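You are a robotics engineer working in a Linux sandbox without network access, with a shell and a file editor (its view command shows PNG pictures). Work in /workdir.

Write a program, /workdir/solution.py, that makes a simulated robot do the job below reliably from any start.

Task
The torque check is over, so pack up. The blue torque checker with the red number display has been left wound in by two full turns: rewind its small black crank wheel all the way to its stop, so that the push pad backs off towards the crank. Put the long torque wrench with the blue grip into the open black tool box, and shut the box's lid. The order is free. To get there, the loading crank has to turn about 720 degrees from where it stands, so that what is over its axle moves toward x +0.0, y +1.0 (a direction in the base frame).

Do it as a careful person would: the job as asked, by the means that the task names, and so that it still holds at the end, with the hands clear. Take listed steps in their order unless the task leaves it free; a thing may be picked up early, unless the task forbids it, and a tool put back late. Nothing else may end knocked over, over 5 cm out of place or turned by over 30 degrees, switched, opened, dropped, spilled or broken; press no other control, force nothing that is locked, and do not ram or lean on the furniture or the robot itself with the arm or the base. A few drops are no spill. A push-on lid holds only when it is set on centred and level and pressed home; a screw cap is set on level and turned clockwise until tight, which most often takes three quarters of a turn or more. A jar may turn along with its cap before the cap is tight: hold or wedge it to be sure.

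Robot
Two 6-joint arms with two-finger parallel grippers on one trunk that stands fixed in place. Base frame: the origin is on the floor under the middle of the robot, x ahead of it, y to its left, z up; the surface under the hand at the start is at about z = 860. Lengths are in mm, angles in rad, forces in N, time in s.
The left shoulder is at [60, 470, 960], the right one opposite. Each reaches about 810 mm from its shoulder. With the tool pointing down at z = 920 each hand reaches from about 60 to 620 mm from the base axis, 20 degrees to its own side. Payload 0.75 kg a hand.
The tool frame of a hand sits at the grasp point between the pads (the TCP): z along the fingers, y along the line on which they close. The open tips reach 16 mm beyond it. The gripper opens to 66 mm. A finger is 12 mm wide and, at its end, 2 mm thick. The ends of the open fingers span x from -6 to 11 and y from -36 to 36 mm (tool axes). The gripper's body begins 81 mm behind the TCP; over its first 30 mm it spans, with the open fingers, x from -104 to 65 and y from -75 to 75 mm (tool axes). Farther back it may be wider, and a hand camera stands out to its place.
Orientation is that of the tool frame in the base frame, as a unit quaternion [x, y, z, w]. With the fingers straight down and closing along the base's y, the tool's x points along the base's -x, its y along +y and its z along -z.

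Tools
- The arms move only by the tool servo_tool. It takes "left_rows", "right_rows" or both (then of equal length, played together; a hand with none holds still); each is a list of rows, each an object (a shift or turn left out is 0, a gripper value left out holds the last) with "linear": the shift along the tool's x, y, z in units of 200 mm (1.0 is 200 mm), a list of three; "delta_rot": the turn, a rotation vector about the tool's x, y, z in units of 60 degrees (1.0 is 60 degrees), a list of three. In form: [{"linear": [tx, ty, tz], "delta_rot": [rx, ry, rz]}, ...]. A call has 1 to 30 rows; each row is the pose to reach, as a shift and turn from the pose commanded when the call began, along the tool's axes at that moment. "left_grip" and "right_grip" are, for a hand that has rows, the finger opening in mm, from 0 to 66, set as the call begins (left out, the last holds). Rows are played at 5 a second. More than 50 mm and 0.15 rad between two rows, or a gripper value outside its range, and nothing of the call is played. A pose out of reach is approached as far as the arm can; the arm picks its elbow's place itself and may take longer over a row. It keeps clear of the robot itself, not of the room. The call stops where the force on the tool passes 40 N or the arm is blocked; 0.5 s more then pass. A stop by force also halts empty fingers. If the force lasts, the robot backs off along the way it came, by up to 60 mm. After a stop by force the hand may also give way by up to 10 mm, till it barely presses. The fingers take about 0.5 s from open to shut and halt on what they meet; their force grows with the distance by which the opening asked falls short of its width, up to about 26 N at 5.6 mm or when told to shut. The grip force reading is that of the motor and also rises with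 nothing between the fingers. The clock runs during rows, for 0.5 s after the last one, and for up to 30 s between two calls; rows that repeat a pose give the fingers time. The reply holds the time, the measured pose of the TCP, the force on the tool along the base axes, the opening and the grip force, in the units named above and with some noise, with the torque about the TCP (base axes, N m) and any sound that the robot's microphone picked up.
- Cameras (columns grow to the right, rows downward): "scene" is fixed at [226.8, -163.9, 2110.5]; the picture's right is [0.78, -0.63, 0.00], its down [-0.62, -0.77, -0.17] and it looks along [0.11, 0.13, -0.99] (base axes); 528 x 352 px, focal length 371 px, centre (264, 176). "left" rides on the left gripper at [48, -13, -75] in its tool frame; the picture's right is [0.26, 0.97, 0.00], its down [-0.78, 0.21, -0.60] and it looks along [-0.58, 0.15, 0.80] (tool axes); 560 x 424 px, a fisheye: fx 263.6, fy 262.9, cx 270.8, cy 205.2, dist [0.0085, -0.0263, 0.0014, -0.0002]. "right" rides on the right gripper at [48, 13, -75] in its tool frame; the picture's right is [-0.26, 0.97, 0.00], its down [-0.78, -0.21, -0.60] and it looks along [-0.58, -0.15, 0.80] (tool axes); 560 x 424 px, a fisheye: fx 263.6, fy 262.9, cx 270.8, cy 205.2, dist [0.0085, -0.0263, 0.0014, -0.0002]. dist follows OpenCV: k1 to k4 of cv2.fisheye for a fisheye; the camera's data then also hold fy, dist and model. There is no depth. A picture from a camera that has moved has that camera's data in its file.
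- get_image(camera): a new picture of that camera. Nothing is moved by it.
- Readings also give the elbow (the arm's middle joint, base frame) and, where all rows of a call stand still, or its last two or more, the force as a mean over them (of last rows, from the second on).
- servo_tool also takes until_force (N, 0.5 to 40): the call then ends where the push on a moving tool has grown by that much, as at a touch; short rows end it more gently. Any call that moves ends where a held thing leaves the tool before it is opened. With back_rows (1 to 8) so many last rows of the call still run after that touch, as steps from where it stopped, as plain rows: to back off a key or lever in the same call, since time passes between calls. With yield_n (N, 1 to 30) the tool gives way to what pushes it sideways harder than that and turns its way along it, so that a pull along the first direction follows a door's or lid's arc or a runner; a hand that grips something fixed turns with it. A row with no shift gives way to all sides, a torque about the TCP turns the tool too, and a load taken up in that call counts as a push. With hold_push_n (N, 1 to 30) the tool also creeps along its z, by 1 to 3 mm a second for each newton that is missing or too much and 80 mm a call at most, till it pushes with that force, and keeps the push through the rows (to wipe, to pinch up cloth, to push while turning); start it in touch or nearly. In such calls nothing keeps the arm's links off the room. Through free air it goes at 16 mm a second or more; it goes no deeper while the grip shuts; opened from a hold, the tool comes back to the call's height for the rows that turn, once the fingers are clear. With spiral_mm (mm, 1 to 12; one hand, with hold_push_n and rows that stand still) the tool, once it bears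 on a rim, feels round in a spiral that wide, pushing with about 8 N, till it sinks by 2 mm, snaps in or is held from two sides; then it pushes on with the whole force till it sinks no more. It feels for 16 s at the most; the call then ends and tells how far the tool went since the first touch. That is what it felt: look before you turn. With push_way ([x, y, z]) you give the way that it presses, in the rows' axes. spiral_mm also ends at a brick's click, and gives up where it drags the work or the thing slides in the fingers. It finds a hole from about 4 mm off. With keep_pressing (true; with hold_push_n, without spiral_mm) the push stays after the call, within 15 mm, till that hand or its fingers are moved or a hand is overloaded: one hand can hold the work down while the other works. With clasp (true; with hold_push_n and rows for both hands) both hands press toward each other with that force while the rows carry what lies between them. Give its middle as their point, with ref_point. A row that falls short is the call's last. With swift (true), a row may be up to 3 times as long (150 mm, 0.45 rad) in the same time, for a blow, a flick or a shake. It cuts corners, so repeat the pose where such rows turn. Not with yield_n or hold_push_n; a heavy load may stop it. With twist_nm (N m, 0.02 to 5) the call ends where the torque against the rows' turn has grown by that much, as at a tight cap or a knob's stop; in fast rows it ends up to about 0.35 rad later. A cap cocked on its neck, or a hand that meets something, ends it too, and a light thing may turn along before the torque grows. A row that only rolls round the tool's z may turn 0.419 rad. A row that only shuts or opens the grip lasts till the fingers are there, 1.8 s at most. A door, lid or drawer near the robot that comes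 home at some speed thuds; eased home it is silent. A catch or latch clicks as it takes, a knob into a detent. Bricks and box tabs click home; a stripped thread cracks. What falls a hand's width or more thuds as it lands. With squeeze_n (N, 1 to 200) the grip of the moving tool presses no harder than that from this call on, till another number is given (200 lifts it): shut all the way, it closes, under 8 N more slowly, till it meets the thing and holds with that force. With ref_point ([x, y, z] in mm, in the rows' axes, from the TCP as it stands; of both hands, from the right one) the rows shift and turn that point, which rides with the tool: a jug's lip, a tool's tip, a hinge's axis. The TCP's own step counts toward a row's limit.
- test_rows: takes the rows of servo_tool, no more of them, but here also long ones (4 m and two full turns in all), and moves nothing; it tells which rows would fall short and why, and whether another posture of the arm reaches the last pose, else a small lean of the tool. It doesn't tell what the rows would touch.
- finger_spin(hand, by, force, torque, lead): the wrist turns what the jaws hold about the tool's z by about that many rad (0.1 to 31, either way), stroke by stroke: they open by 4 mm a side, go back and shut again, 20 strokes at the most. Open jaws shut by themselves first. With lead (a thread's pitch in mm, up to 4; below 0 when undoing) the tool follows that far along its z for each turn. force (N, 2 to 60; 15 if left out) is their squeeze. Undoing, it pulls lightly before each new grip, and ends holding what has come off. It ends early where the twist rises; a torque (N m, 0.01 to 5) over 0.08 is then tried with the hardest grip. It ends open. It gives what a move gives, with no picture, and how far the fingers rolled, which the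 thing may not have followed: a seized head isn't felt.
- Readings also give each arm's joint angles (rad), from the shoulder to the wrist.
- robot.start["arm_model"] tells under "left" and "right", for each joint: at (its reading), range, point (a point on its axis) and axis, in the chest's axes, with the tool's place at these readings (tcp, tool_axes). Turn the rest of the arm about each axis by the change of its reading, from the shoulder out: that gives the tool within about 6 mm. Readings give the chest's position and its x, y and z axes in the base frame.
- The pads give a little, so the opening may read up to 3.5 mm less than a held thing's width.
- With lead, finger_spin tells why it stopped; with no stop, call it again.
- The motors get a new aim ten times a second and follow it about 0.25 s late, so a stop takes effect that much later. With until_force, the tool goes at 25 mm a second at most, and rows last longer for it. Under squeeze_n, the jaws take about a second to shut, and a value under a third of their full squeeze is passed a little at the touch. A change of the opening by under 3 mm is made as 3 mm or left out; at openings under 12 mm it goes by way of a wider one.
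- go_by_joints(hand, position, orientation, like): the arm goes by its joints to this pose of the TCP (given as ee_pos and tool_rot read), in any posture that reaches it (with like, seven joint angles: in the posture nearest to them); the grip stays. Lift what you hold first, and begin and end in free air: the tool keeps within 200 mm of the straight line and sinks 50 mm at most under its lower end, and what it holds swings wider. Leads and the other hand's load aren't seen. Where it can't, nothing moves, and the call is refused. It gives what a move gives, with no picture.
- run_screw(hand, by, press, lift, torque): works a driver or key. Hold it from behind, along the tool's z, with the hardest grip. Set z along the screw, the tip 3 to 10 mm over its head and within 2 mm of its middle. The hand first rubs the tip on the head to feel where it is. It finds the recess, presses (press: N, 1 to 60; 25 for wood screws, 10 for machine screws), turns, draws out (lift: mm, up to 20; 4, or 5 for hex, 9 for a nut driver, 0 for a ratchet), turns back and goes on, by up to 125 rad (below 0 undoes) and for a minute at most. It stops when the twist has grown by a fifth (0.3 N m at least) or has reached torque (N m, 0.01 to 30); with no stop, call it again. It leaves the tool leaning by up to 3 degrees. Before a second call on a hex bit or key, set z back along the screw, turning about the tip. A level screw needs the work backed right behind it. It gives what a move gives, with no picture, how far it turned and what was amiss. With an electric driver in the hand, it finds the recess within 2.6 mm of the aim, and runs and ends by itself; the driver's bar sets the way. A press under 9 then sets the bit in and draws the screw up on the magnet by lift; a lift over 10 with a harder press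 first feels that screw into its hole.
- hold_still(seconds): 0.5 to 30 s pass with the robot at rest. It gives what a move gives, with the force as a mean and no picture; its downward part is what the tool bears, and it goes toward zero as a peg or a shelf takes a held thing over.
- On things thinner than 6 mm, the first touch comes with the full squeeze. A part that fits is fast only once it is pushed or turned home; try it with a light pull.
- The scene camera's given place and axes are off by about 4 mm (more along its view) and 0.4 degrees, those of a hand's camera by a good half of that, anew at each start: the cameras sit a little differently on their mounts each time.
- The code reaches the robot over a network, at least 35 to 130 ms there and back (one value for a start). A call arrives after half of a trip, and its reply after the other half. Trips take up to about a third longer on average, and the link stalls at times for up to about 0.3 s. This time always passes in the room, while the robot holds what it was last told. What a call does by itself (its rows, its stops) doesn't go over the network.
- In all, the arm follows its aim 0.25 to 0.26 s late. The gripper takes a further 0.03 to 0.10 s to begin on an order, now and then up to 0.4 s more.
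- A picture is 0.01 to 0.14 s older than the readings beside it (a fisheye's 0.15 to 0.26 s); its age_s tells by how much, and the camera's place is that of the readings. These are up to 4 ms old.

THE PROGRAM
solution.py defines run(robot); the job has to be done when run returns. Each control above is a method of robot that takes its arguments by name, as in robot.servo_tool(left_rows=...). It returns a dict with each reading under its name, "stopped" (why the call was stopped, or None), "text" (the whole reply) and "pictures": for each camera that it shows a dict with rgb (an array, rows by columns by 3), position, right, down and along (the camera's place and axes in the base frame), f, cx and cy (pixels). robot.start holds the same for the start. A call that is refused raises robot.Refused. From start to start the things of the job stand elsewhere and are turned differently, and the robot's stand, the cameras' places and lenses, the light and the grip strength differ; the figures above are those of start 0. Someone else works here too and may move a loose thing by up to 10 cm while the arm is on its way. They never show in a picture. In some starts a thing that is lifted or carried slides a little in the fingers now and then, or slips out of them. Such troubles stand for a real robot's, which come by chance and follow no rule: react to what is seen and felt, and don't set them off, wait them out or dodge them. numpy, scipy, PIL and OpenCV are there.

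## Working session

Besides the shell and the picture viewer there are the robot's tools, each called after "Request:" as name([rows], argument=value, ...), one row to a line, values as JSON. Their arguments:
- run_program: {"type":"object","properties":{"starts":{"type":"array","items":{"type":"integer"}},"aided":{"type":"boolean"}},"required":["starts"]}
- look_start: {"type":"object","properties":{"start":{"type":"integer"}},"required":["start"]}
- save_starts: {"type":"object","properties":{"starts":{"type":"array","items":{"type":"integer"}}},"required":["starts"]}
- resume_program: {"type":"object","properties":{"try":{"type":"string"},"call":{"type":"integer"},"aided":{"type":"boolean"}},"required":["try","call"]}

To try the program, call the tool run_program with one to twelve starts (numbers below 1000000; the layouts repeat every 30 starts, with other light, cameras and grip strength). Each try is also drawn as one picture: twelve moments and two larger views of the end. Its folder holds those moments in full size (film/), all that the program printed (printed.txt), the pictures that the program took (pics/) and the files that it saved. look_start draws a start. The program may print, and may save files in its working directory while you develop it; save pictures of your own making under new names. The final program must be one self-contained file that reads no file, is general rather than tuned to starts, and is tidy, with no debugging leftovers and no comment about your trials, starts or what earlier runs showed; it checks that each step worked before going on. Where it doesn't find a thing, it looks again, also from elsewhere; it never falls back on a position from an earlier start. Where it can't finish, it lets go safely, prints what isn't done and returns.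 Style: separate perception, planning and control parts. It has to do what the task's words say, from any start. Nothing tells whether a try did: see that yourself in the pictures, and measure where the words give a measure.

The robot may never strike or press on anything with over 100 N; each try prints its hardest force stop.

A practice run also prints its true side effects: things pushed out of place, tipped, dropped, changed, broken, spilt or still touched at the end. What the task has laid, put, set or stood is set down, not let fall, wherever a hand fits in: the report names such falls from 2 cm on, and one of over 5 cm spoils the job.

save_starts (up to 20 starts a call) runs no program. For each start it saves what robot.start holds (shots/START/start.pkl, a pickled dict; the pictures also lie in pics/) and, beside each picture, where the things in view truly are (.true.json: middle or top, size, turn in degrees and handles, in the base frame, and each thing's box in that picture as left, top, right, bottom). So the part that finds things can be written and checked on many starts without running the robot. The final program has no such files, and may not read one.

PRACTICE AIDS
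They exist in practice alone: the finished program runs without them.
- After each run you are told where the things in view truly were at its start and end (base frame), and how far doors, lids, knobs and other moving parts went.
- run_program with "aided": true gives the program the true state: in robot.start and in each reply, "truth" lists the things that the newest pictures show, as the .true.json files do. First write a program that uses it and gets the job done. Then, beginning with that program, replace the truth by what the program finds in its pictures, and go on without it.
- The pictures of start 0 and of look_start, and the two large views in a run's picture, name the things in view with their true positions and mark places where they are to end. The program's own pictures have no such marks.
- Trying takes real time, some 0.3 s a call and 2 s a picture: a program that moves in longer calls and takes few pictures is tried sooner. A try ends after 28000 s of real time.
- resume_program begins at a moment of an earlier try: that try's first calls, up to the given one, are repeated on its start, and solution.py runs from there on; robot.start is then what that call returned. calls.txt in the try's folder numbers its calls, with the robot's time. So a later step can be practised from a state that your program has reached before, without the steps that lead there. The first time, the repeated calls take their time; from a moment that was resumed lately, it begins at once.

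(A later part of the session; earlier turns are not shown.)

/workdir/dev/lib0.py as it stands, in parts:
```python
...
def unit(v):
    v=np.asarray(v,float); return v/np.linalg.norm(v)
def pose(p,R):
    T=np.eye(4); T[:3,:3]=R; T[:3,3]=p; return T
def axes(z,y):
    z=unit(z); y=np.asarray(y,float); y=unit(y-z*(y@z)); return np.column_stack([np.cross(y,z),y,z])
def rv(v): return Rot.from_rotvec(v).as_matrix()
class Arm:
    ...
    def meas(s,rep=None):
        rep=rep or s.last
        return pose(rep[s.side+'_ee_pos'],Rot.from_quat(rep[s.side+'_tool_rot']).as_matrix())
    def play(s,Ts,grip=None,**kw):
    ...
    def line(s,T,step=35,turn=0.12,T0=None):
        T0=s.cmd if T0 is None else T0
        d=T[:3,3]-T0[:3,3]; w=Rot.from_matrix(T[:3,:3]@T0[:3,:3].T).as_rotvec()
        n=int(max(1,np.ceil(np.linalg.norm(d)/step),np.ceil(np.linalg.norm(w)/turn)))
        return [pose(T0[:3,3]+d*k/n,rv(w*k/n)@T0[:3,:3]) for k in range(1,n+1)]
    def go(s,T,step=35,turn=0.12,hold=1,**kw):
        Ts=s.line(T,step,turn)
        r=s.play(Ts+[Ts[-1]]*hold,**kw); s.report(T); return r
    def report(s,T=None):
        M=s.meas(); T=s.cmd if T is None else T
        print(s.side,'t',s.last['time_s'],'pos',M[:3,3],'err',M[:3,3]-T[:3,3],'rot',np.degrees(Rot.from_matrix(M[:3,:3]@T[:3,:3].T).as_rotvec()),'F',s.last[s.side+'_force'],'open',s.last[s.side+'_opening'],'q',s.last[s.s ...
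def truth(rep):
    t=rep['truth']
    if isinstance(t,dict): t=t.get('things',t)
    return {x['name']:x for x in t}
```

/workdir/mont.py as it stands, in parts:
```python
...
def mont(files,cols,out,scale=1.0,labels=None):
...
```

View /workdir/v/a.png

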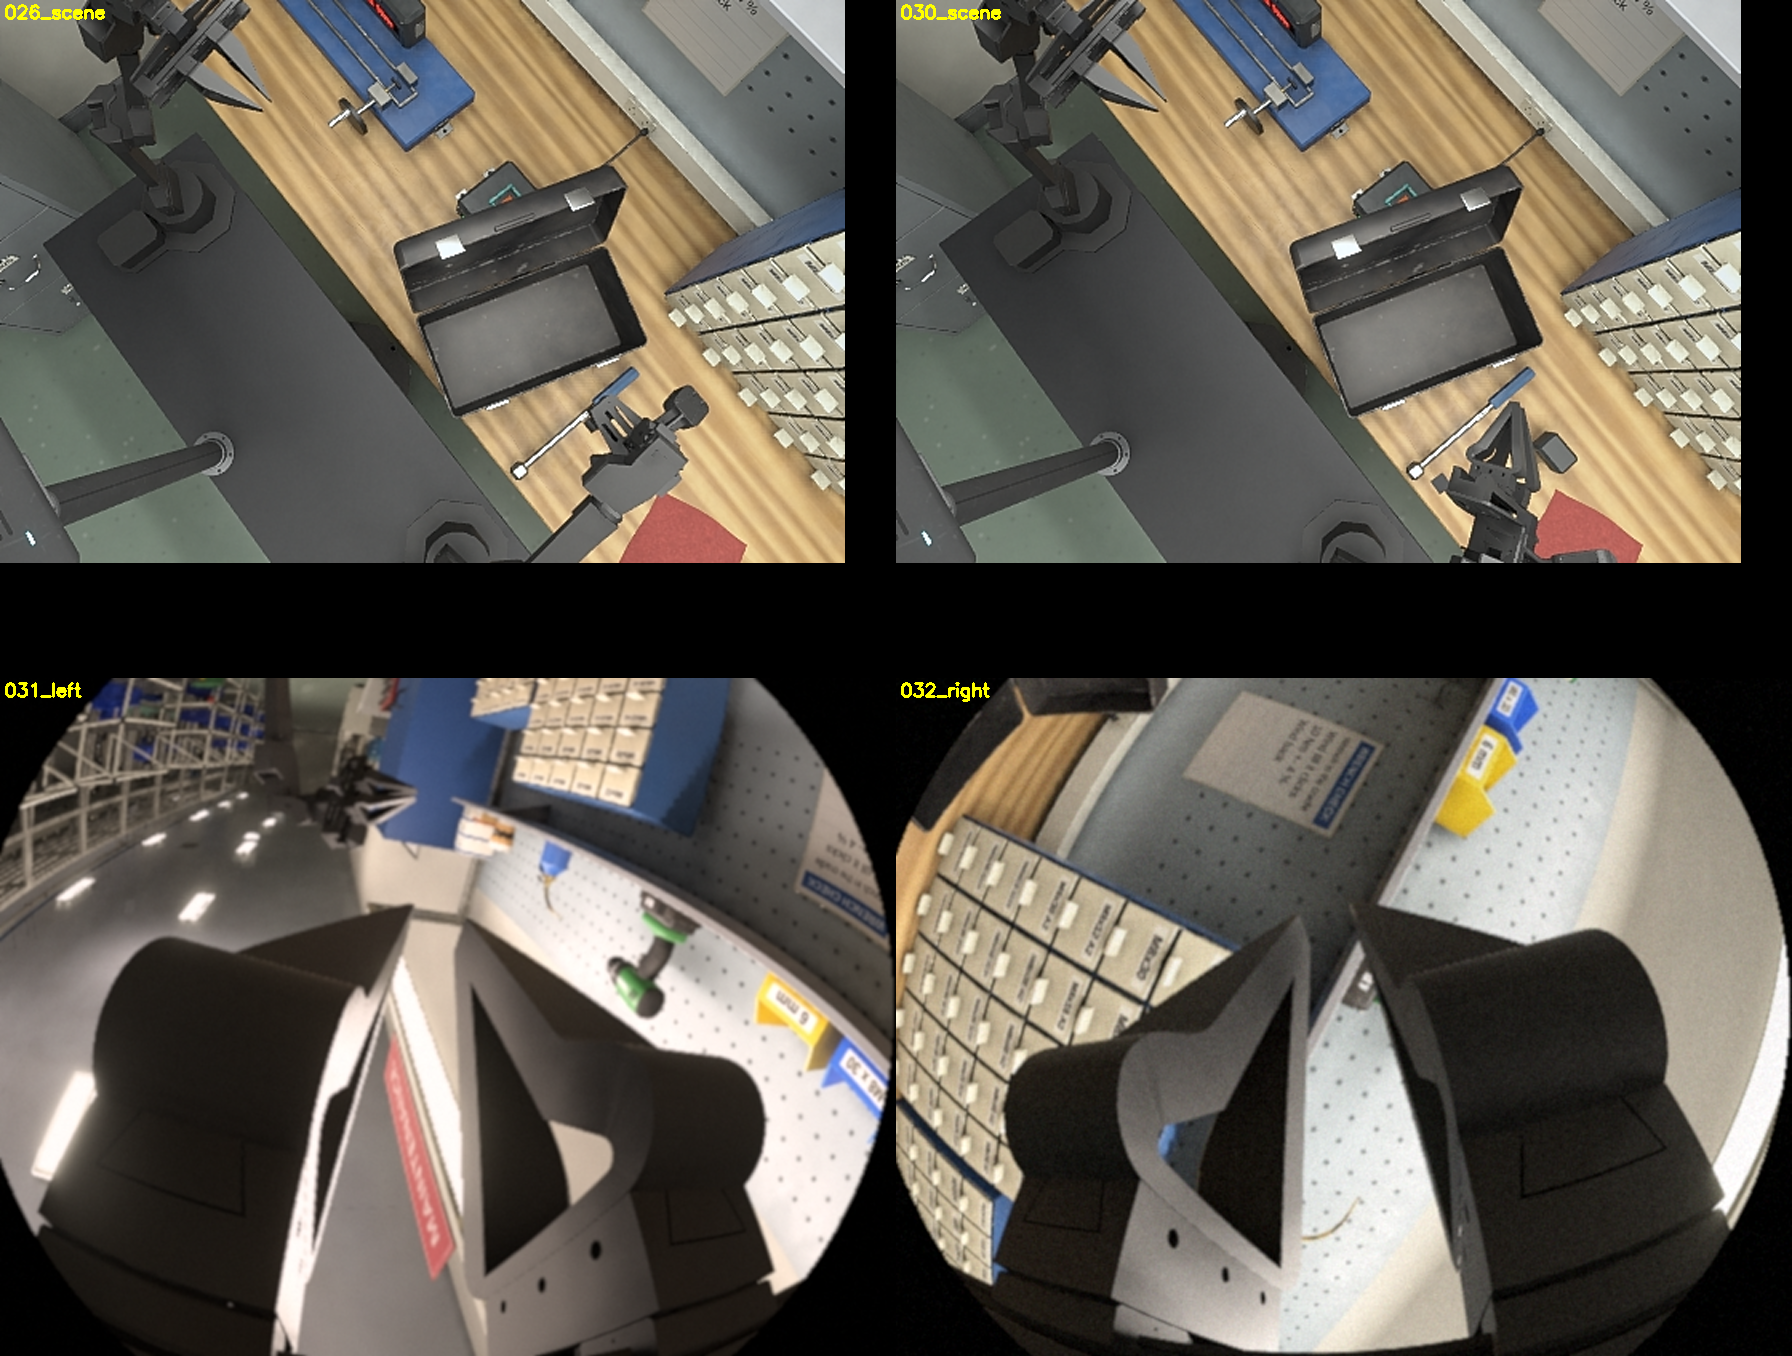

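View /workdir/runs/002_start0/film.png

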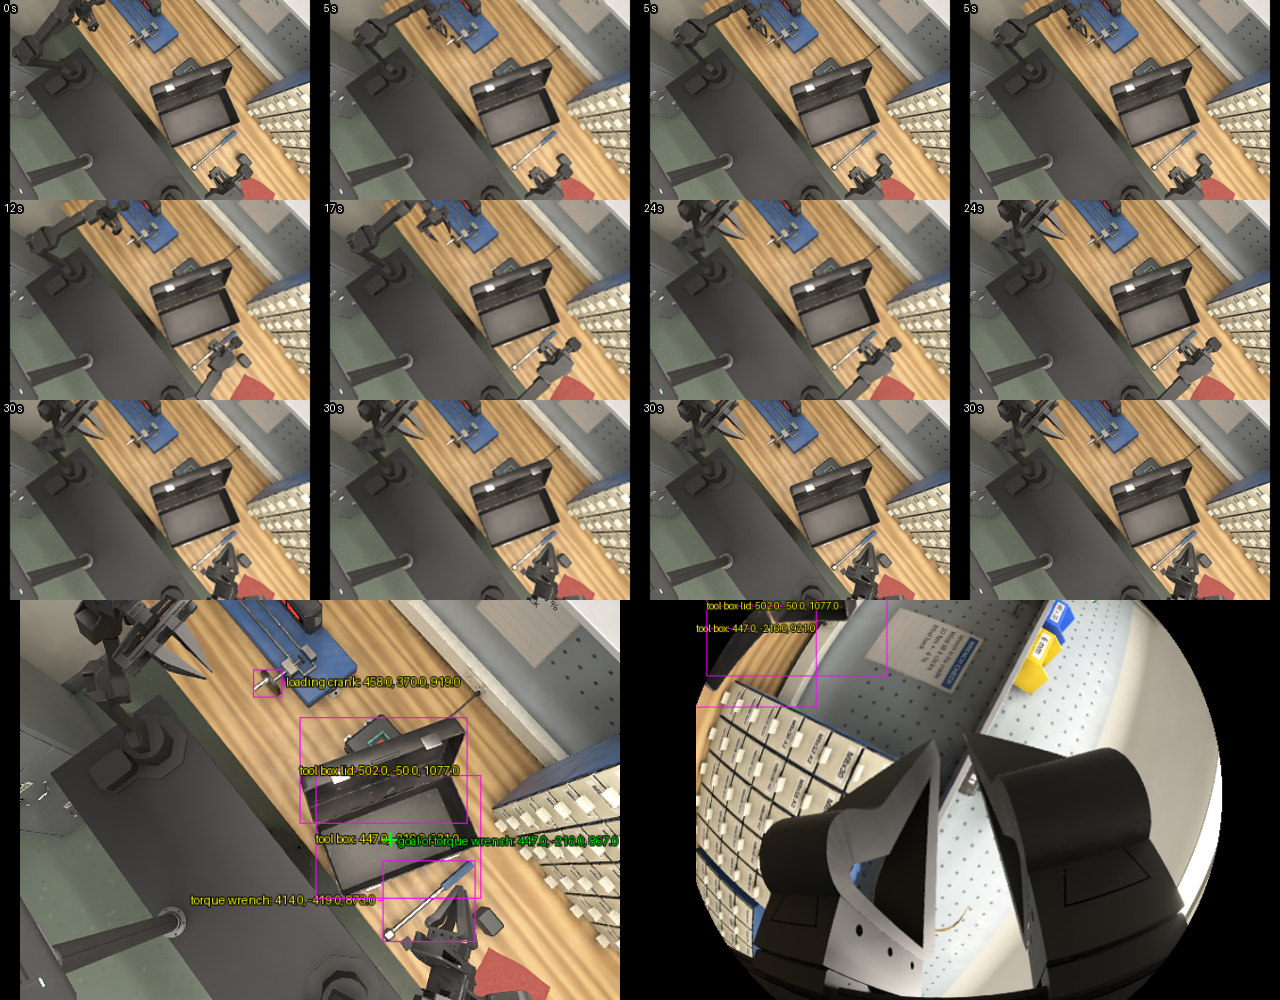

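```bash
cd /workdir; cat >> dev/lib0.py <<'E'
def cam_in_tool(robot,side):
    p=robot.start['pictures'][side]
    T=pose(robot.start[side+'_ee_pos'],Rot.from_quat(robot.start[side+'_tool_rot']).as_matrix())
    return np.linalg.inv(T)@pose(p['position'],np.column_stack([p['right'],p['down'],p['along']]))
def look(robot,side,eye,target,right):
    C=pose(eye,np.eye(3)); a=unit(np.subtract(target,eye)); r=np.asarray(right,float); r=unit(r-a*(r@a))
    C[:3,:3]=np.column_stack([r,np.cross(a,r),a])
    X=cam_in_tool(robot,side); X[:3,:3]=Rot.from_matrix(X[:3,:3]).as_matrix()
    return C@np.linalg.inv(X)
E
cat dev/lib0.py > solution.py; cat >> solution.py <<'E'
def run(robot):
    L=Arm(robot,'left'); R=Arm(robot,'right')
    down=axes([0,0,-1],[0,1,0])
    out=[]
    L.go(pose([350,350,1250],down))
    L.go(pose([380,170,1170],down),grip=14)
    R.go(pose([300,-400,1250],down))
    R.go(look(robot,'right',[380,-120,1270],[380,170,1270],[-1,0,0]))
    for a,g in ((0,14),(np.pi/4,14),(np.pi/2,14),(np.pi/2,66),(-np.pi/2,14)):
        L.go(pose([380,170,1170],rv([0,0,a])@down),grip=g,hold=3) if a>=0 else (L.go(pose([380,170,1170],down)),L.go(pose([380,170,1170],rv([0,0,a])@down),grip=g,hold=3))
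        p=robot.get_image(camera='right')['pictures']['right']
        out.append((L.meas(),p,L.last['left_joint angles'],g))
    pickle.dump(out,open('grip.pkl','wb'))
E
```

```text
(no output)
```

Request:
run_program(starts=[1], aided=true)

```text
start 1: the program ran to its end; ended at 27 s after 15 calls; force stops 0; side effects: none; picture: runs/003_start1/film.png
truly, at the start (base frame, mm): loading crank middle [508.0, 420.0, 919.0], turned to 720.0 degrees (shut 0.0, open 1080.0); torque wrench middle [424.0, -356.0, 873.0], turned 167.0 degrees; tool box middle [421.0, -66.0, 921.0], turned -74.0 degrees; tool box lid middle [589.0, -18.0, 1077.0], turned to 105.0 degrees (shut 0.0, open 105.0); tool battery middle [550.0, -466.0, 892.0], turned -90.0 degrees; torque checker push pad middle [624.0, 420.0, 919.0], slid to -0.0 (shut 0.0, open 26.0); red rag middle [453.0, -701.0, 861.0], its own corners [[324.0, -638.0, 861.0], [386.0, -825.0, 862.0], [575.0, -763.0, 861.0], [513.0, -576.0, 861.0]], 100% lying open
truly, at the end (base frame, mm): loading crank middle [508.0, 420.0, 919.0], turned to 720.0 degrees (shut 0.0, open 1080.0); torque wrench middle [424.0, -356.0, 873.0], turned 167.0 degrees; tool box middle [421.0, -66.0, 921.0], turned -74.0 degrees; tool box lid middle [589.0, -18.0, 1077.0], turned to 105.0 degrees (shut 0.0, open 105.0); torque checker push pad middle [624.0, 420.0, 919.0], slid to -0.0 (shut 0.0, open 26.0)
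truly, parts that move: loading crank turns from 0 (shut) to 1080 (open) degrees: 720 at the start, 720 to 720 on the way, 720 at the end; tool box lid turns from 0 (shut) to 105 (open) degrees: 105 at the start, 105 to 105 on the way, 105 at the end; torque checker push pad slides from 0 (shut) to 26 (open) mm: -0 at the start, -0 to -0 on the way, -0 at the end
left t 1.6 pos [ 341.8  369.2 1236.6] err [ -8.2  19.2 -13.4] rot [ 0.   -0.46 -0.11] F [-12.5, 5.9, -18.8] open 65.9 q [0.346, -0.017, 0.0, 0.963, -0.003, 2.187, 0.342]
left t 3.7 pos [ 371.2  193.9 1153.5] err [ -8.8  23.9 -16.5] rot [ 0.34  0.   -0.23] F [-13.8, 12.7, -11.6] open 14.0 q [0.726, 0.293, 0.0, 0.855, -0.003, 2.0, 0.721]
right t 5.1 pos [ 297.8 -406.3 1242.5] err [-2.2 -6.3 -7.5] rot [ 0.11 -0.92  0.  ] F [-9.6, -2.7, -15.2] open 65.9 q [0.264, -0.194, 0.0, 1.136, -0.002, 2.183, 0.262]
right t 9.3 pos [ 381.6  -38.  1254.3] err [  0.46  -7.19 -10.29] rot [-0.8  -0.38 -0.34] F [-12.1, -9.6, -10.8] open 65.9 q [0.709, 0.38, 0.0, 0.63, 0.644, 1.45, -0.967]
left t 10.8 pos [ 372.   193.1 1153.9] err [ -8.   23.1 -16.1] rot [ 0.23 -0.23 -0.34] F [-7.4, 7.3, -6.0] open 14.0 q [0.728, 0.295, 0.0, 0.852, -0.005, 1.997, 0.721]
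left t 13.5 pos [ 371.6  191.1 1154.3] err [ -8.4  21.1 -15.7] rot [ 0.19 -0.17 -0.33] F [-8.1, 8.0, -8.0] open 14.0 q [0.733, 0.3, 0.0, 0.841, -0.005, 2.0, 1.51]
left t 16.3 pos [ 372.4  190.5 1153. ] err [ -7.6  20.5 -17. ] rot [ 0.16 -0.16 -0.16] F [7.5, -5.0, 10.6] open 14.0 q [0.733, 0.3, 0.0, 0.845, -0.005, 1.995, 2.299]
left t 18.7 pos [ 372.5  190.2 1153. ] err [ -7.5  20.2 -17. ] rot [ 0.16 -0.32 -0.16] F [-1.8, 2.1, -3.5] open 65.9 q [0.733, 0.3, 0.0, 0.845, -0.005, 1.993, 2.299]
left t 22.4 pos [ 372.5  190.2 1153.4] err [ -7.5  20.2 -16.6] rot [ 0.23 -0.23  0.23] F [5.1, -3.6, 9.0] open 65.9 q [0.733, 0.304, 0.0, 0.838, -0.005, 2.0, 0.733]
left t 26.4 pos [ 372.4  190.1 1152.6] err [ -7.6  20.1 -17.4] rot [ 0.32 -0.16  0.49] F [6.0, -5.8, 9.6] open 14.0 q [0.733, 0.305, 0.0, 0.84, -0.005, 2.0, -0.833]
```

```bash
cd /workdir; cat > dev/cam.py <<'E'
import numpy as np, cv2, json
def load(path):
    p=json.load(open(path[:-4]+'.json')); p['rgb']=cv2.imread(path)[:,:,::-1].copy(); return p
def proj(p,X):
    X=np.asarray(X,float)-np.asarray(p['position']); c=np.stack([X@np.asarray(p[k]) for k in('right','down','along')],-1)
    if p.get('model')=='fisheye':
        r=np.hypot(c[...,0],c[...,1])+1e-9; t=np.arctan2(r,c[...,2]); k=p['dist']; td=t*(1+k[0]*t**2+k[1]*t**4+k[2]*t**6+k[3]*t**8)
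        return np.stack([p['cx']+p['f']*td*c[...,0]/r,p['cy']+p['fy']*td*c[...,1]/r],-1)
    return np.stack([p['cx']+p['f']*c[...,0]/c[...,2],p['cy']+p['f']*c[...,1]/c[...,2]],-1)
def warp(p,origin,u,v,ur,vr,res):
    a=np.arange(ur[0],ur[1],res); b=np.arange(vr[0],vr[1],res)
    X=np.asarray(origin,float)+a[None,:,None]*np.asarray(u,float)+b[:,None,None]*np.asarray(v,float)
    m=proj(p,X).astype(np.float32)
    return cv2.remap(np.ascontiguousarray(p['rgb'][:,:,::-1]),m[...,0],m[...,1],cv2.INTER_CUBIC)
def grid(im,ur,vr,res,step,col=(0,255,255)):
    ov=im.copy()
    for a in np.arange(np.ceil(ur[0]/step)*step,ur[1],step):
        x=int(round((a-ur[0])/res)); cv2.line(ov,(x,0),(x,im.shape[0]),col,1)
    for b in np.arange(np.ceil(vr[0]/step)*step,vr[1],step):
        y=int(round((b-vr[0])/res)); cv2.line(ov,(0,y),(im.shape[1],y),col,1)
    im=cv2.addWeighted(ov,0.25,im,0.75,0)
    for a in np.arange(np.ceil(ur[0]/step)*step,ur[1],step):
        cv2.putText(im,str(int(a)),(int((a-ur[0])/res)-8,10),0,0.33,(0,0,255),1)
    for b in np.arange(np.ceil(vr[0]/step)*step,vr[1],step):
        cv2.putText(im,str(int(b)),(0,int((b-vr[0])/res)+4),0,0.33,(0,0,255),1)
    return im
def gamma(im,g): return (255*(im/255.)**g).astype(np.uint8)
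E
python3 - <<'E'
import pickle,sys; sys.path.insert(0,'dev')
from cam import *; from mont import mont
out=pickle.load(open('runs/003_start1/grip.pkl','rb'))
ims=[]
for (T,p,q,g),ax in zip(out,(0,None,1,1,1)):
    if ax is None: continue
    ur=(-140,140); vr=(-260,50)
    ims.append(grid(gamma(warp(p,T[:3,3],T[:3,ax],T[:3,2],ur,vr,0.4),0.5),ur,vr,0.4,20))
mont(ims,2,'v/a.png')
E
```

```text
(no output)
```

View /workdir/v/a.png

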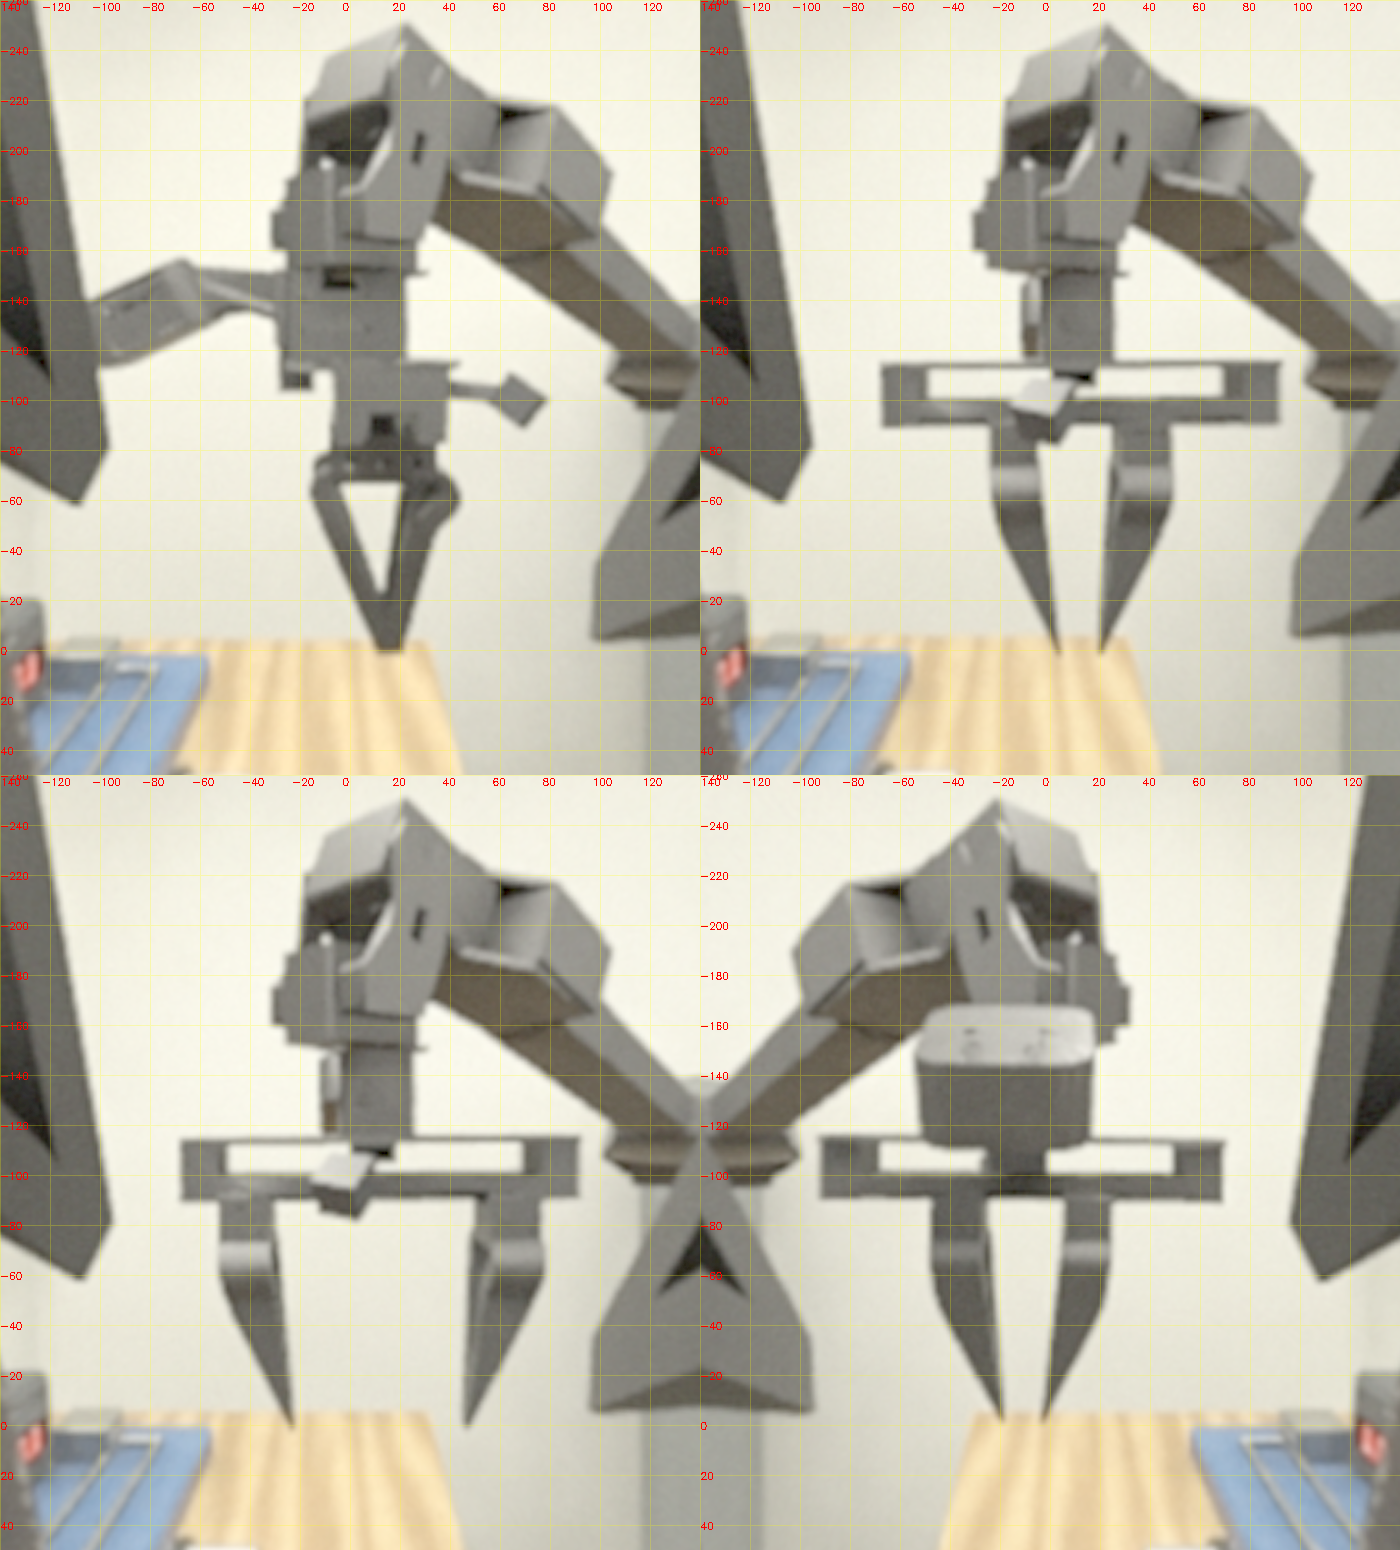

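```bash
cd /workdir; cat >> dev/cam.py <<'E'
def truth_of(s):
    th={}
    for c in ['scene','left','right']:
        for t in json.load(open(f'/workdir/shots/{s}/pics/000_{c}.true.json'))['things']: th[t['name']]=t
    return th
E
python3 - <<'E'
import pickle,sys; sys.path.insert(0,'dev')
from cam import *; from mont import mont
ims=[]
for s in (4,18,2,12):
    p=load(f'shots/{s}/pics/000_scene.png'); th=truth_of(s); o=np.array(th['loading crank']['pivot']); o[2]=885
    ur=(-140,420); vr=(-100,280)
    ims.append(grid(warp(p,o,[0,1,0],[1,0,0],ur,vr,0.66),ur,vr,0.66,20))
mont(ims,2,'v/a.png')
E
```

```text
(no output)
```

View /workdir/v/a.png

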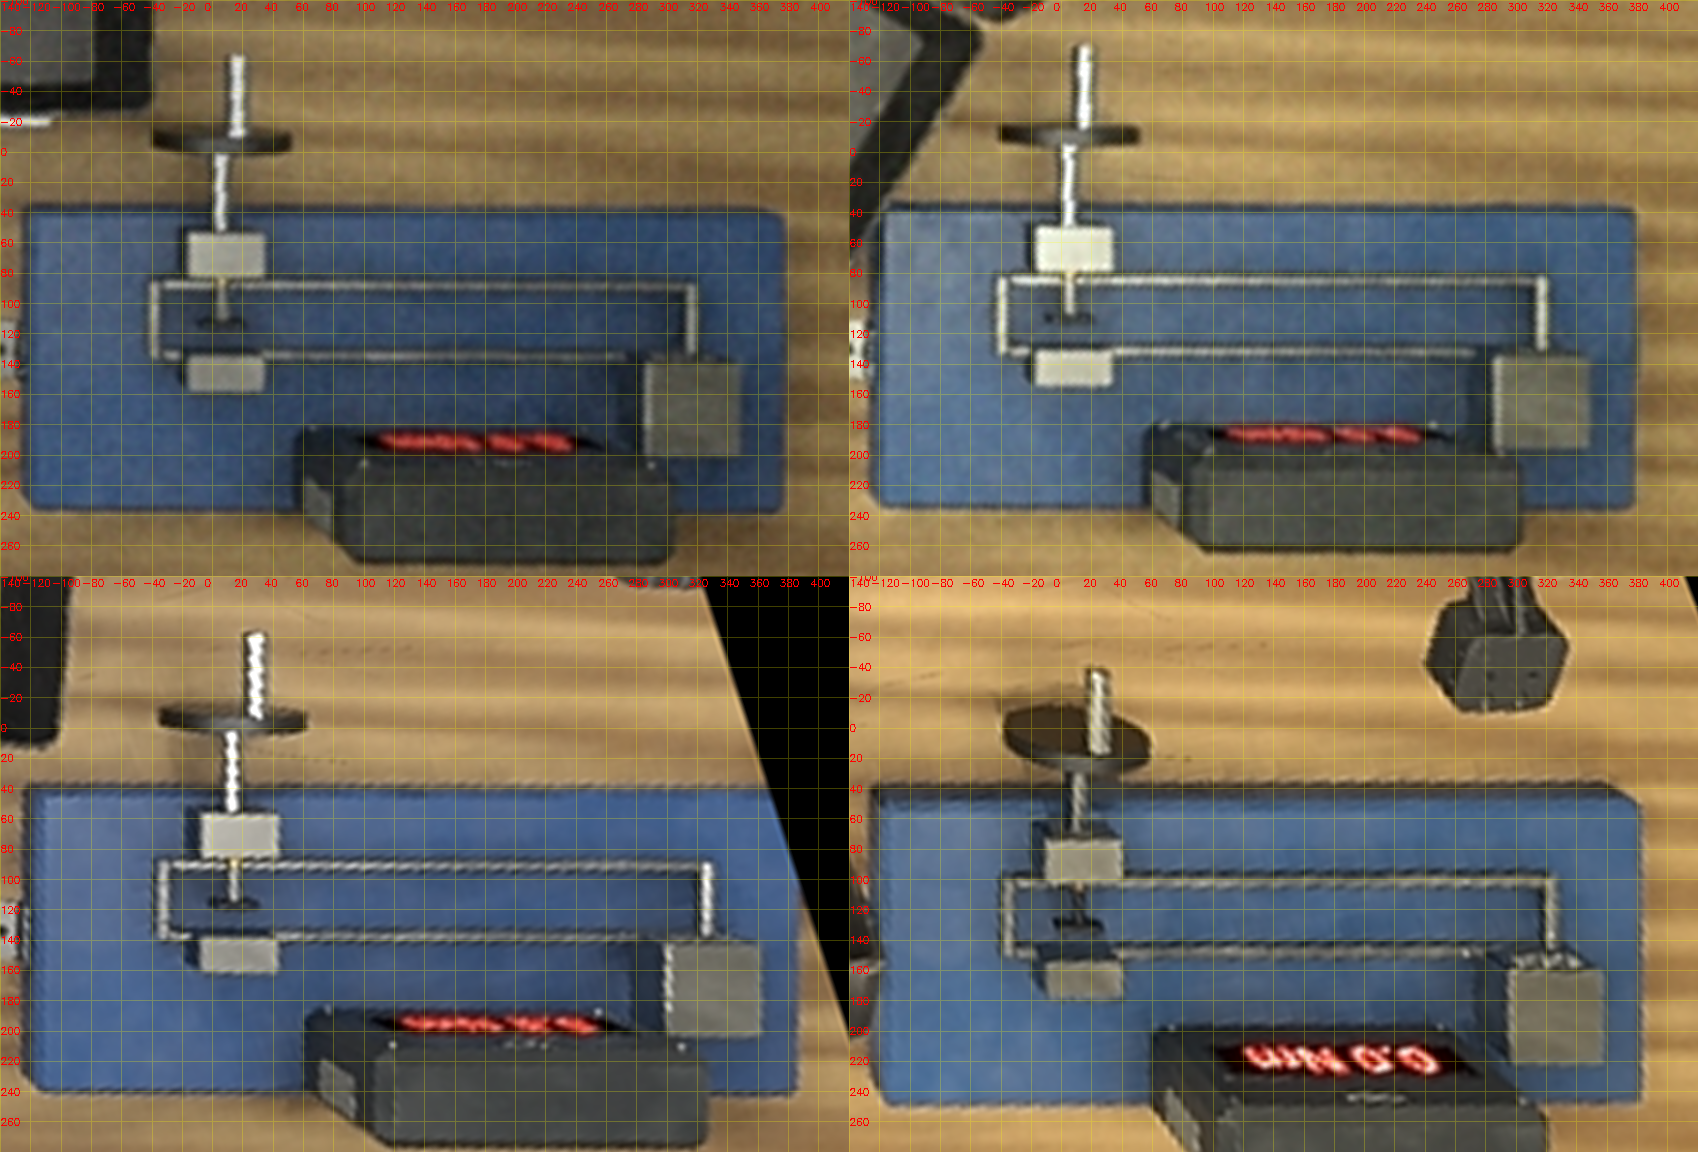

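```bash
cd /workdir; cat dev/lib0.py > solution.py; cat >> solution.py <<'E'
def run(robot):
    L=Arm(robot,'left'); R=Arm(robot,'right')
    th=truth(robot.start)
    down=axes([0,0,-1],[0,1,0])
    piv=np.array(th['loading crank']['pivot']); h=np.array(th['loading crank']['handles'][0])
    Rl=rv([-0.6,0,0])@down
    c=np.array([h[0],piv[1],piv[2]])
    L.go(pose(h-Rl[:,2]*120,Rl)); robot.get_image(camera='left')
    L.go(pose(h-Rl[:,2]*50,Rl),step=15); robot.get_image(camera='left')
    L.go(pose(h+Rl[:,2]*4,Rl),step=10); robot.get_image(camera='left')
    L.play([L.cmd]*6,grip=0,squeeze_n=10); L.report(); print(L.last['text']); robot.get_image(camera='left')
    for k in range(0,18):
        Ts=[pose(c+35*np.array([0,np.sin(a),np.cos(a)])+Rl[:,2]*4,Rl) for a in np.radians(k*45+np.arange(1,5)*45/4)]
        L.play(Ts); L.report()
        M=L.meas()[:3,3]-c
        t=truth(L.last)
        print('   cmd',(k+1)*45,'true',720-t['loading crank']['now'],t['loading crank']['handles'],'meas ang',np.degrees(np.arctan2(M[1],M[2])),'r',np.hypot(M[1],M[2]),t.get('torque checker push pad',{}).get('now'),L.last['left_grasp_force'])
        if k%4==3: robot.get_image(camera='left')
        if k==16 or L.last['stopped']: break
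    robot.get_image(camera='scene')
    L.play([L.cmd]*3,grip=40); L.report()
    L.go(pose(h-Rl[:,2]*120,Rl)); robot.get_image(camera='left')
    # wrench
    w=np.array(th['torque wrench']['centre']); a=np.radians(th['torque wrench']['yaw'])
    a=(a+np.pi/2)%np.pi-np.pi/2
    Rw=rv([0,0,a])@down
    R.go(pose(w+[0,0,120],Rw),grip=50); robot.get_image(camera='right')
    R.go(pose(w+[0,0,30],Rw),step=15); robot.get_image(camera='right')
    for i in range(8):
        R.go(pose(w+[0,0,25-5*i],Rw),step=3)
    robot.get_image(camera='right')
    R.go(pose(w+[0,0,-2],Rw),step=3)
    R.play([R.cmd]*5,grip=0); R.report(); robot.get_image(camera='right')
    R.go(pose(w+[0,0,60],Rw),step=8); print(R.last['text']);print(truth(robot.get_image(camera='right'))['torque wrench'])
    robot.hold_still(seconds=2); print(truth(robot.get_image(camera='right'))['torque wrench'])
    R.go(pose(w+[0,0,0],Rw),step=8); R.play([R.cmd]*3,grip=50); R.go(pose(w+[0,0,200],Rw))
    # lid
    lid=th['tool box lid']; P=np.array(lid['pivot']); ax=unit(lid['axis']); back=np.cross(ax,[0,0,1.]); 
    if back@(np.array(lid['centre'])-P)<0: back=-back
    def lidpt(deg,u,wv):
        a=np.radians(deg); U=-back*np.cos(a)+np.array([0,0,1])*np.sin(a); W=back*np.sin(a)+np.array([0,0,1])*np.cos(a)
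        return P+u*U+wv*W
    L.go(pose([350,300,1200],axes([0.3,-0.5,-0.8],[0,1,0])),grip=0)
    p0=lidpt(105,175,110)+ax*120
    Rp=axes([0.3,-0.8,-0.5],[0,0,1]); Rp=axes(Rp[:,2],np.cross(Rp[:,2],[0,0,1])*-1)
    print(Rp)
    L.go(pose(p0-Rp[:,2]*60,Rp)); L.go(pose(p0,Rp)); robot.get_image(camera='left'); robot.get_image(camera='scene')
    for d in range(102,50,-4):
        L.go(pose(lidpt(d,175,110)+ax*120,Rp),step=5)
        t=truth(L.last); print('  ',d,t['tool box lid']['now'],t['tool box']['centre'],[l for l in L.last['text'].split('\n') if 'sound' in l or 'heard' in l])
    robot.get_image(camera='left'); robot.get_image(camera='scene')
E
```

```text
(no output)
```

Request:
run_program(starts=[0], aided=true)

```text
start 0: the program ran to its end; ended at 75 s after 61 calls; force stops 1, the hardest at 40 N; side effects: none; picture: runs/004_start0/film.png
truly, at the start (base frame, mm): loading crank middle [458.0, 370.0, 919.0], turned to 720.0 degrees (shut 0.0, open 1080.0); torque wrench middle [414.0, -419.0, 873.0], turned 0.0 degrees; tool box middle [447.0, -216.0, 921.0], turned -18.0 degrees; tool box lid middle [502.0, -50.0, 1077.0], turned to 105.0 degrees (shut 0.0, open 105.0); tool battery middle [500.0, -559.0, 892.0], turned -90.0 degrees; torque checker push pad middle [574.0, 370.0, 919.0], slid to -0.0 (shut 0.0, open 26.0); red rag middle [403.0, -751.0, 861.0], its own corners [[274.0, -688.0, 861.0], [336.0, -875.0, 862.0], [525.0, -813.0, 861.0], [463.0, -626.0, 861.0]], 100% lying open
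truly, at the end (base frame, mm): loading crank middle [458.0, 373.0, 912.0], turned to 586.6 degrees (shut 0.0, open 1080.0); torque wrench middle [412.0, -419.0, 873.0], turned 0.0 degrees; tool box middle [447.0, -216.0, 922.0], turned -18.0 degrees; tool box lid middle [479.0, -118.0, 1100.0], turned to 67.0 degrees (shut 0.0, open 105.0); tool battery middle [500.0, -559.0, 892.0], turned -90.0 degrees; twelve millimetre black bolt drawer middle [801.0, -392.0, 1050.0], slid to 0.0 (shut 0.0, open 126.0); red rag middle [403.0, -751.0, 861.0], its own corners [[274.0, -688.0, 861.0], [336.0, -875.0, 862.0], [525.0, -813.0, 861.0], [463.0, -626.0, 861.0]], 100% lying open; thirty millimetre stainless bolt drawer middle [801.0, -392.0, 1130.0], slid to 0.0 (shut 0.0, open 126.0); sixteen millimetre black bolt drawer middle [801.0, -496.0, 1050.0], slid to 0.0 (shut 0.0, open 126.0); thirty-five millimetre stainless bolt drawer middle [801.0, -496.0, 1130.0], slid to 0.0 (shut 0.0, open 126.0); thirty millimetre black bolt drawer middle [801.0, -392.0, 970.0], slid to 0.0 (shut 0.0, open 126.0); thirty-five millimetre black bolt drawer middle [801.0, -496.0, 970.0], slid to 0.0 (shut 0.0, open 126.0); twelve millimetre stainless bolt drawer middle [801.0, -392.0, 1210.0], slid to 0.0 (shut 0.0, open 126.0); sixteen millimetre stainless bolt drawer middle [801.0, -496.0, 1210.0], slid to 0.0 (shut 0.0, open 126.0); twelve millimetre brass bolt drawer middle [801.0, -392.0, 890.0], slid to 0.0 (shut 0.0, open 126.0); twenty millimetre black bolt drawer middle [801.0, -600.0, 1050.0], slid to 0.0 (shut 0.0, open 126.0)
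truly, parts that move: loading crank turns from 0 (shut) to 1080 (open) degrees: 720 at the start, 584.7 to 720.8 on the way, 586.6 at the end; tool box lid turns from 0 (shut) to 105 (open) degrees: 105 at the start, 67 to 105 on the way, 67 at the end; torque checker push pad slides from 0 (shut) to 26 (open) mm: -0 at the start, -0 to -0 on the way, -0 at the end; battery charger power switch turns from 0 (shut) to 90 (open) degrees: 0 at the start, 0 to 0 on the way, 0 at the end; thirty millimetre black bolt drawer slides from 0 (shut) to 126 (open) mm: 0 at the start, 0 to 0 on the way, 0 at the end; twelve millimetre black bolt drawer slides from 0 (shut) to 126 (open) mm: 0 at the start, 0 to 0 on the way, 0 at the end; thirty-five millimetre black bolt drawer slides from 0 (shut) to 126 (open) mm: 0 at the start, 0 to 0 on the way, 0 at the end; sixteen millimetre black bolt drawer slides from 0 (shut) to 126 (open) mm: 0 at the start, 0 to 0 on the way, 0 at the end
0, -216.0, 921.0] []
left t 60.0 pos [ 408.3   50.5 1140.3] err [ 1.03  1.56 -1.69] rot [ 0.7  -0.61  0.63] F [-13.1, 12.0, -8.9] open 0.0 q [0.738, 0.089, 0.0, 1.517, 0.661, 0.66, -0.813]
   98 105.0 [447.0, -216.0, 921.0] []
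left t 61.3 pos [ 404.4   39.6 1148.5] err [ 0.65  1.45 -2.4 ] rot [ 0.81 -0.56  0.52] F [-12.6, 13.3, -9.4] open 0.0 q [0.766, 0.105, 0.0, 1.47, 0.609, 0.672, -0.747]
   94 105.0 [447.0, -216.0, 921.0] []
left t 62.7 pos [ 402.1   29.3 1155.9] err [ 2.06  2.5  -3.1 ] rot [ 0.87 -0.53  0.7 ] F [-13.1, 15.1, -10.5] open 0.0 q [0.791, 0.124, 0.0, 1.419, 0.555, 0.684, -0.681]
   90 105.0 [447.0, -216.0, 922.0] []
left t 64.1 pos [ 400.1   18.3 1163. ] err [ 3.93  3.36 -3.25] rot [ 0.97 -0.65  0.97] F [-12.5, 16.1, -9.2] open 0.0 q [0.815, 0.147, 0.0, 1.365, 0.506, 0.696, -0.62]
   86 101.3 [447.0, -216.0, 922.0] []
left t 65.4 pos [ 395.8    5.1 1169.5] err [ 3.64  2.47 -3.11] rot [ 0.97 -0.65  0.97] F [-11.9, 16.5, -10.7] open 0.0 q [0.845, 0.175, 0.0, 1.306, 0.456, 0.714, -0.557]
   82 96.9 [447.0, -216.0, 922.0] []
left t 66.8 pos [ 391.5   -7.6 1175.7] err [ 3.49  2.48 -2.35] rot [ 0.97 -0.65  0.97] F [-11.6, 17.6, -11.8] open 0.0 q [0.873, 0.201, 0.0, 1.248, 0.41, 0.728, -0.501]
   78 92.7 [447.0, -216.0, 922.0] []
left t 68.2 pos [ 386.6  -21.9 1180.2] err [ 2.84  1.21 -2.34] rot [ 0.9  -0.67  0.78] F [-11.9, 17.9, -11.8] open 0.0 q [0.902, 0.234, 0.0, 1.187, 0.367, 0.744, -0.445]
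   74 88.1 [447.0, -216.0, 922.0] []
left t 69.5 pos [ 382.1  -35.4 1184. ] err [ 2.68  1.01 -2.07] rot [ 0.83 -0.7   0.59] F [-11.6, 18.2, -12.5] open 0.0 q [0.93, 0.269, 0.0, 1.124, 0.325, 0.761, -0.396]
   70 83.9 [447.0, -216.0, 922.0] []
left t 70.9 pos [ 378.1  -49.5 1186.2] err [ 3.09  0.41 -2.41] rot [ 0.83 -0.7   0.59] F [-13.5, 19.2, -13.0] open 0.0 q [0.956, 0.307, 0.0, 1.059, 0.288, 0.778, -0.351]
   66 79.7 [447.0, -216.0, 922.0] []
left t 72.3 pos [ 373.2  -63.1 1187.4] err [ 2.64  0.45 -2.76] rot [ 0.92 -0.57  0.62] F [-12.7, 20.5, -13.1] open 0.0 q [0.983, 0.346, 0.0, 0.995, 0.251, 0.796, -0.307]
   62 75.5 [447.0, -216.0, 922.0] []
left t 73.6 pos [ 369.2  -77.8 1187.3] err [ 3.11 -0.55 -3.4 ] rot [ 0.93 -0.65  0.48] F [-12.9, 22.3, -13.7] open 0.0 q [1.007, 0.391, 0.0, 0.923, 0.218, 0.817, -0.267]
   58 71.2 [447.0, -216.0, 922.0] []
left t 75.0 pos [ 363.8  -91.4 1186.5] err [ 2.18 -0.44 -3.73] rot [ 0.93 -0.65  0.48] F [-13.2, 24.2, -14.8] open 0.0 q [1.031, 0.436, 0.0, 0.855, 0.187, 0.836, -0.23]
   54 67.0 [447.0, -216.0, 922.0] []
```

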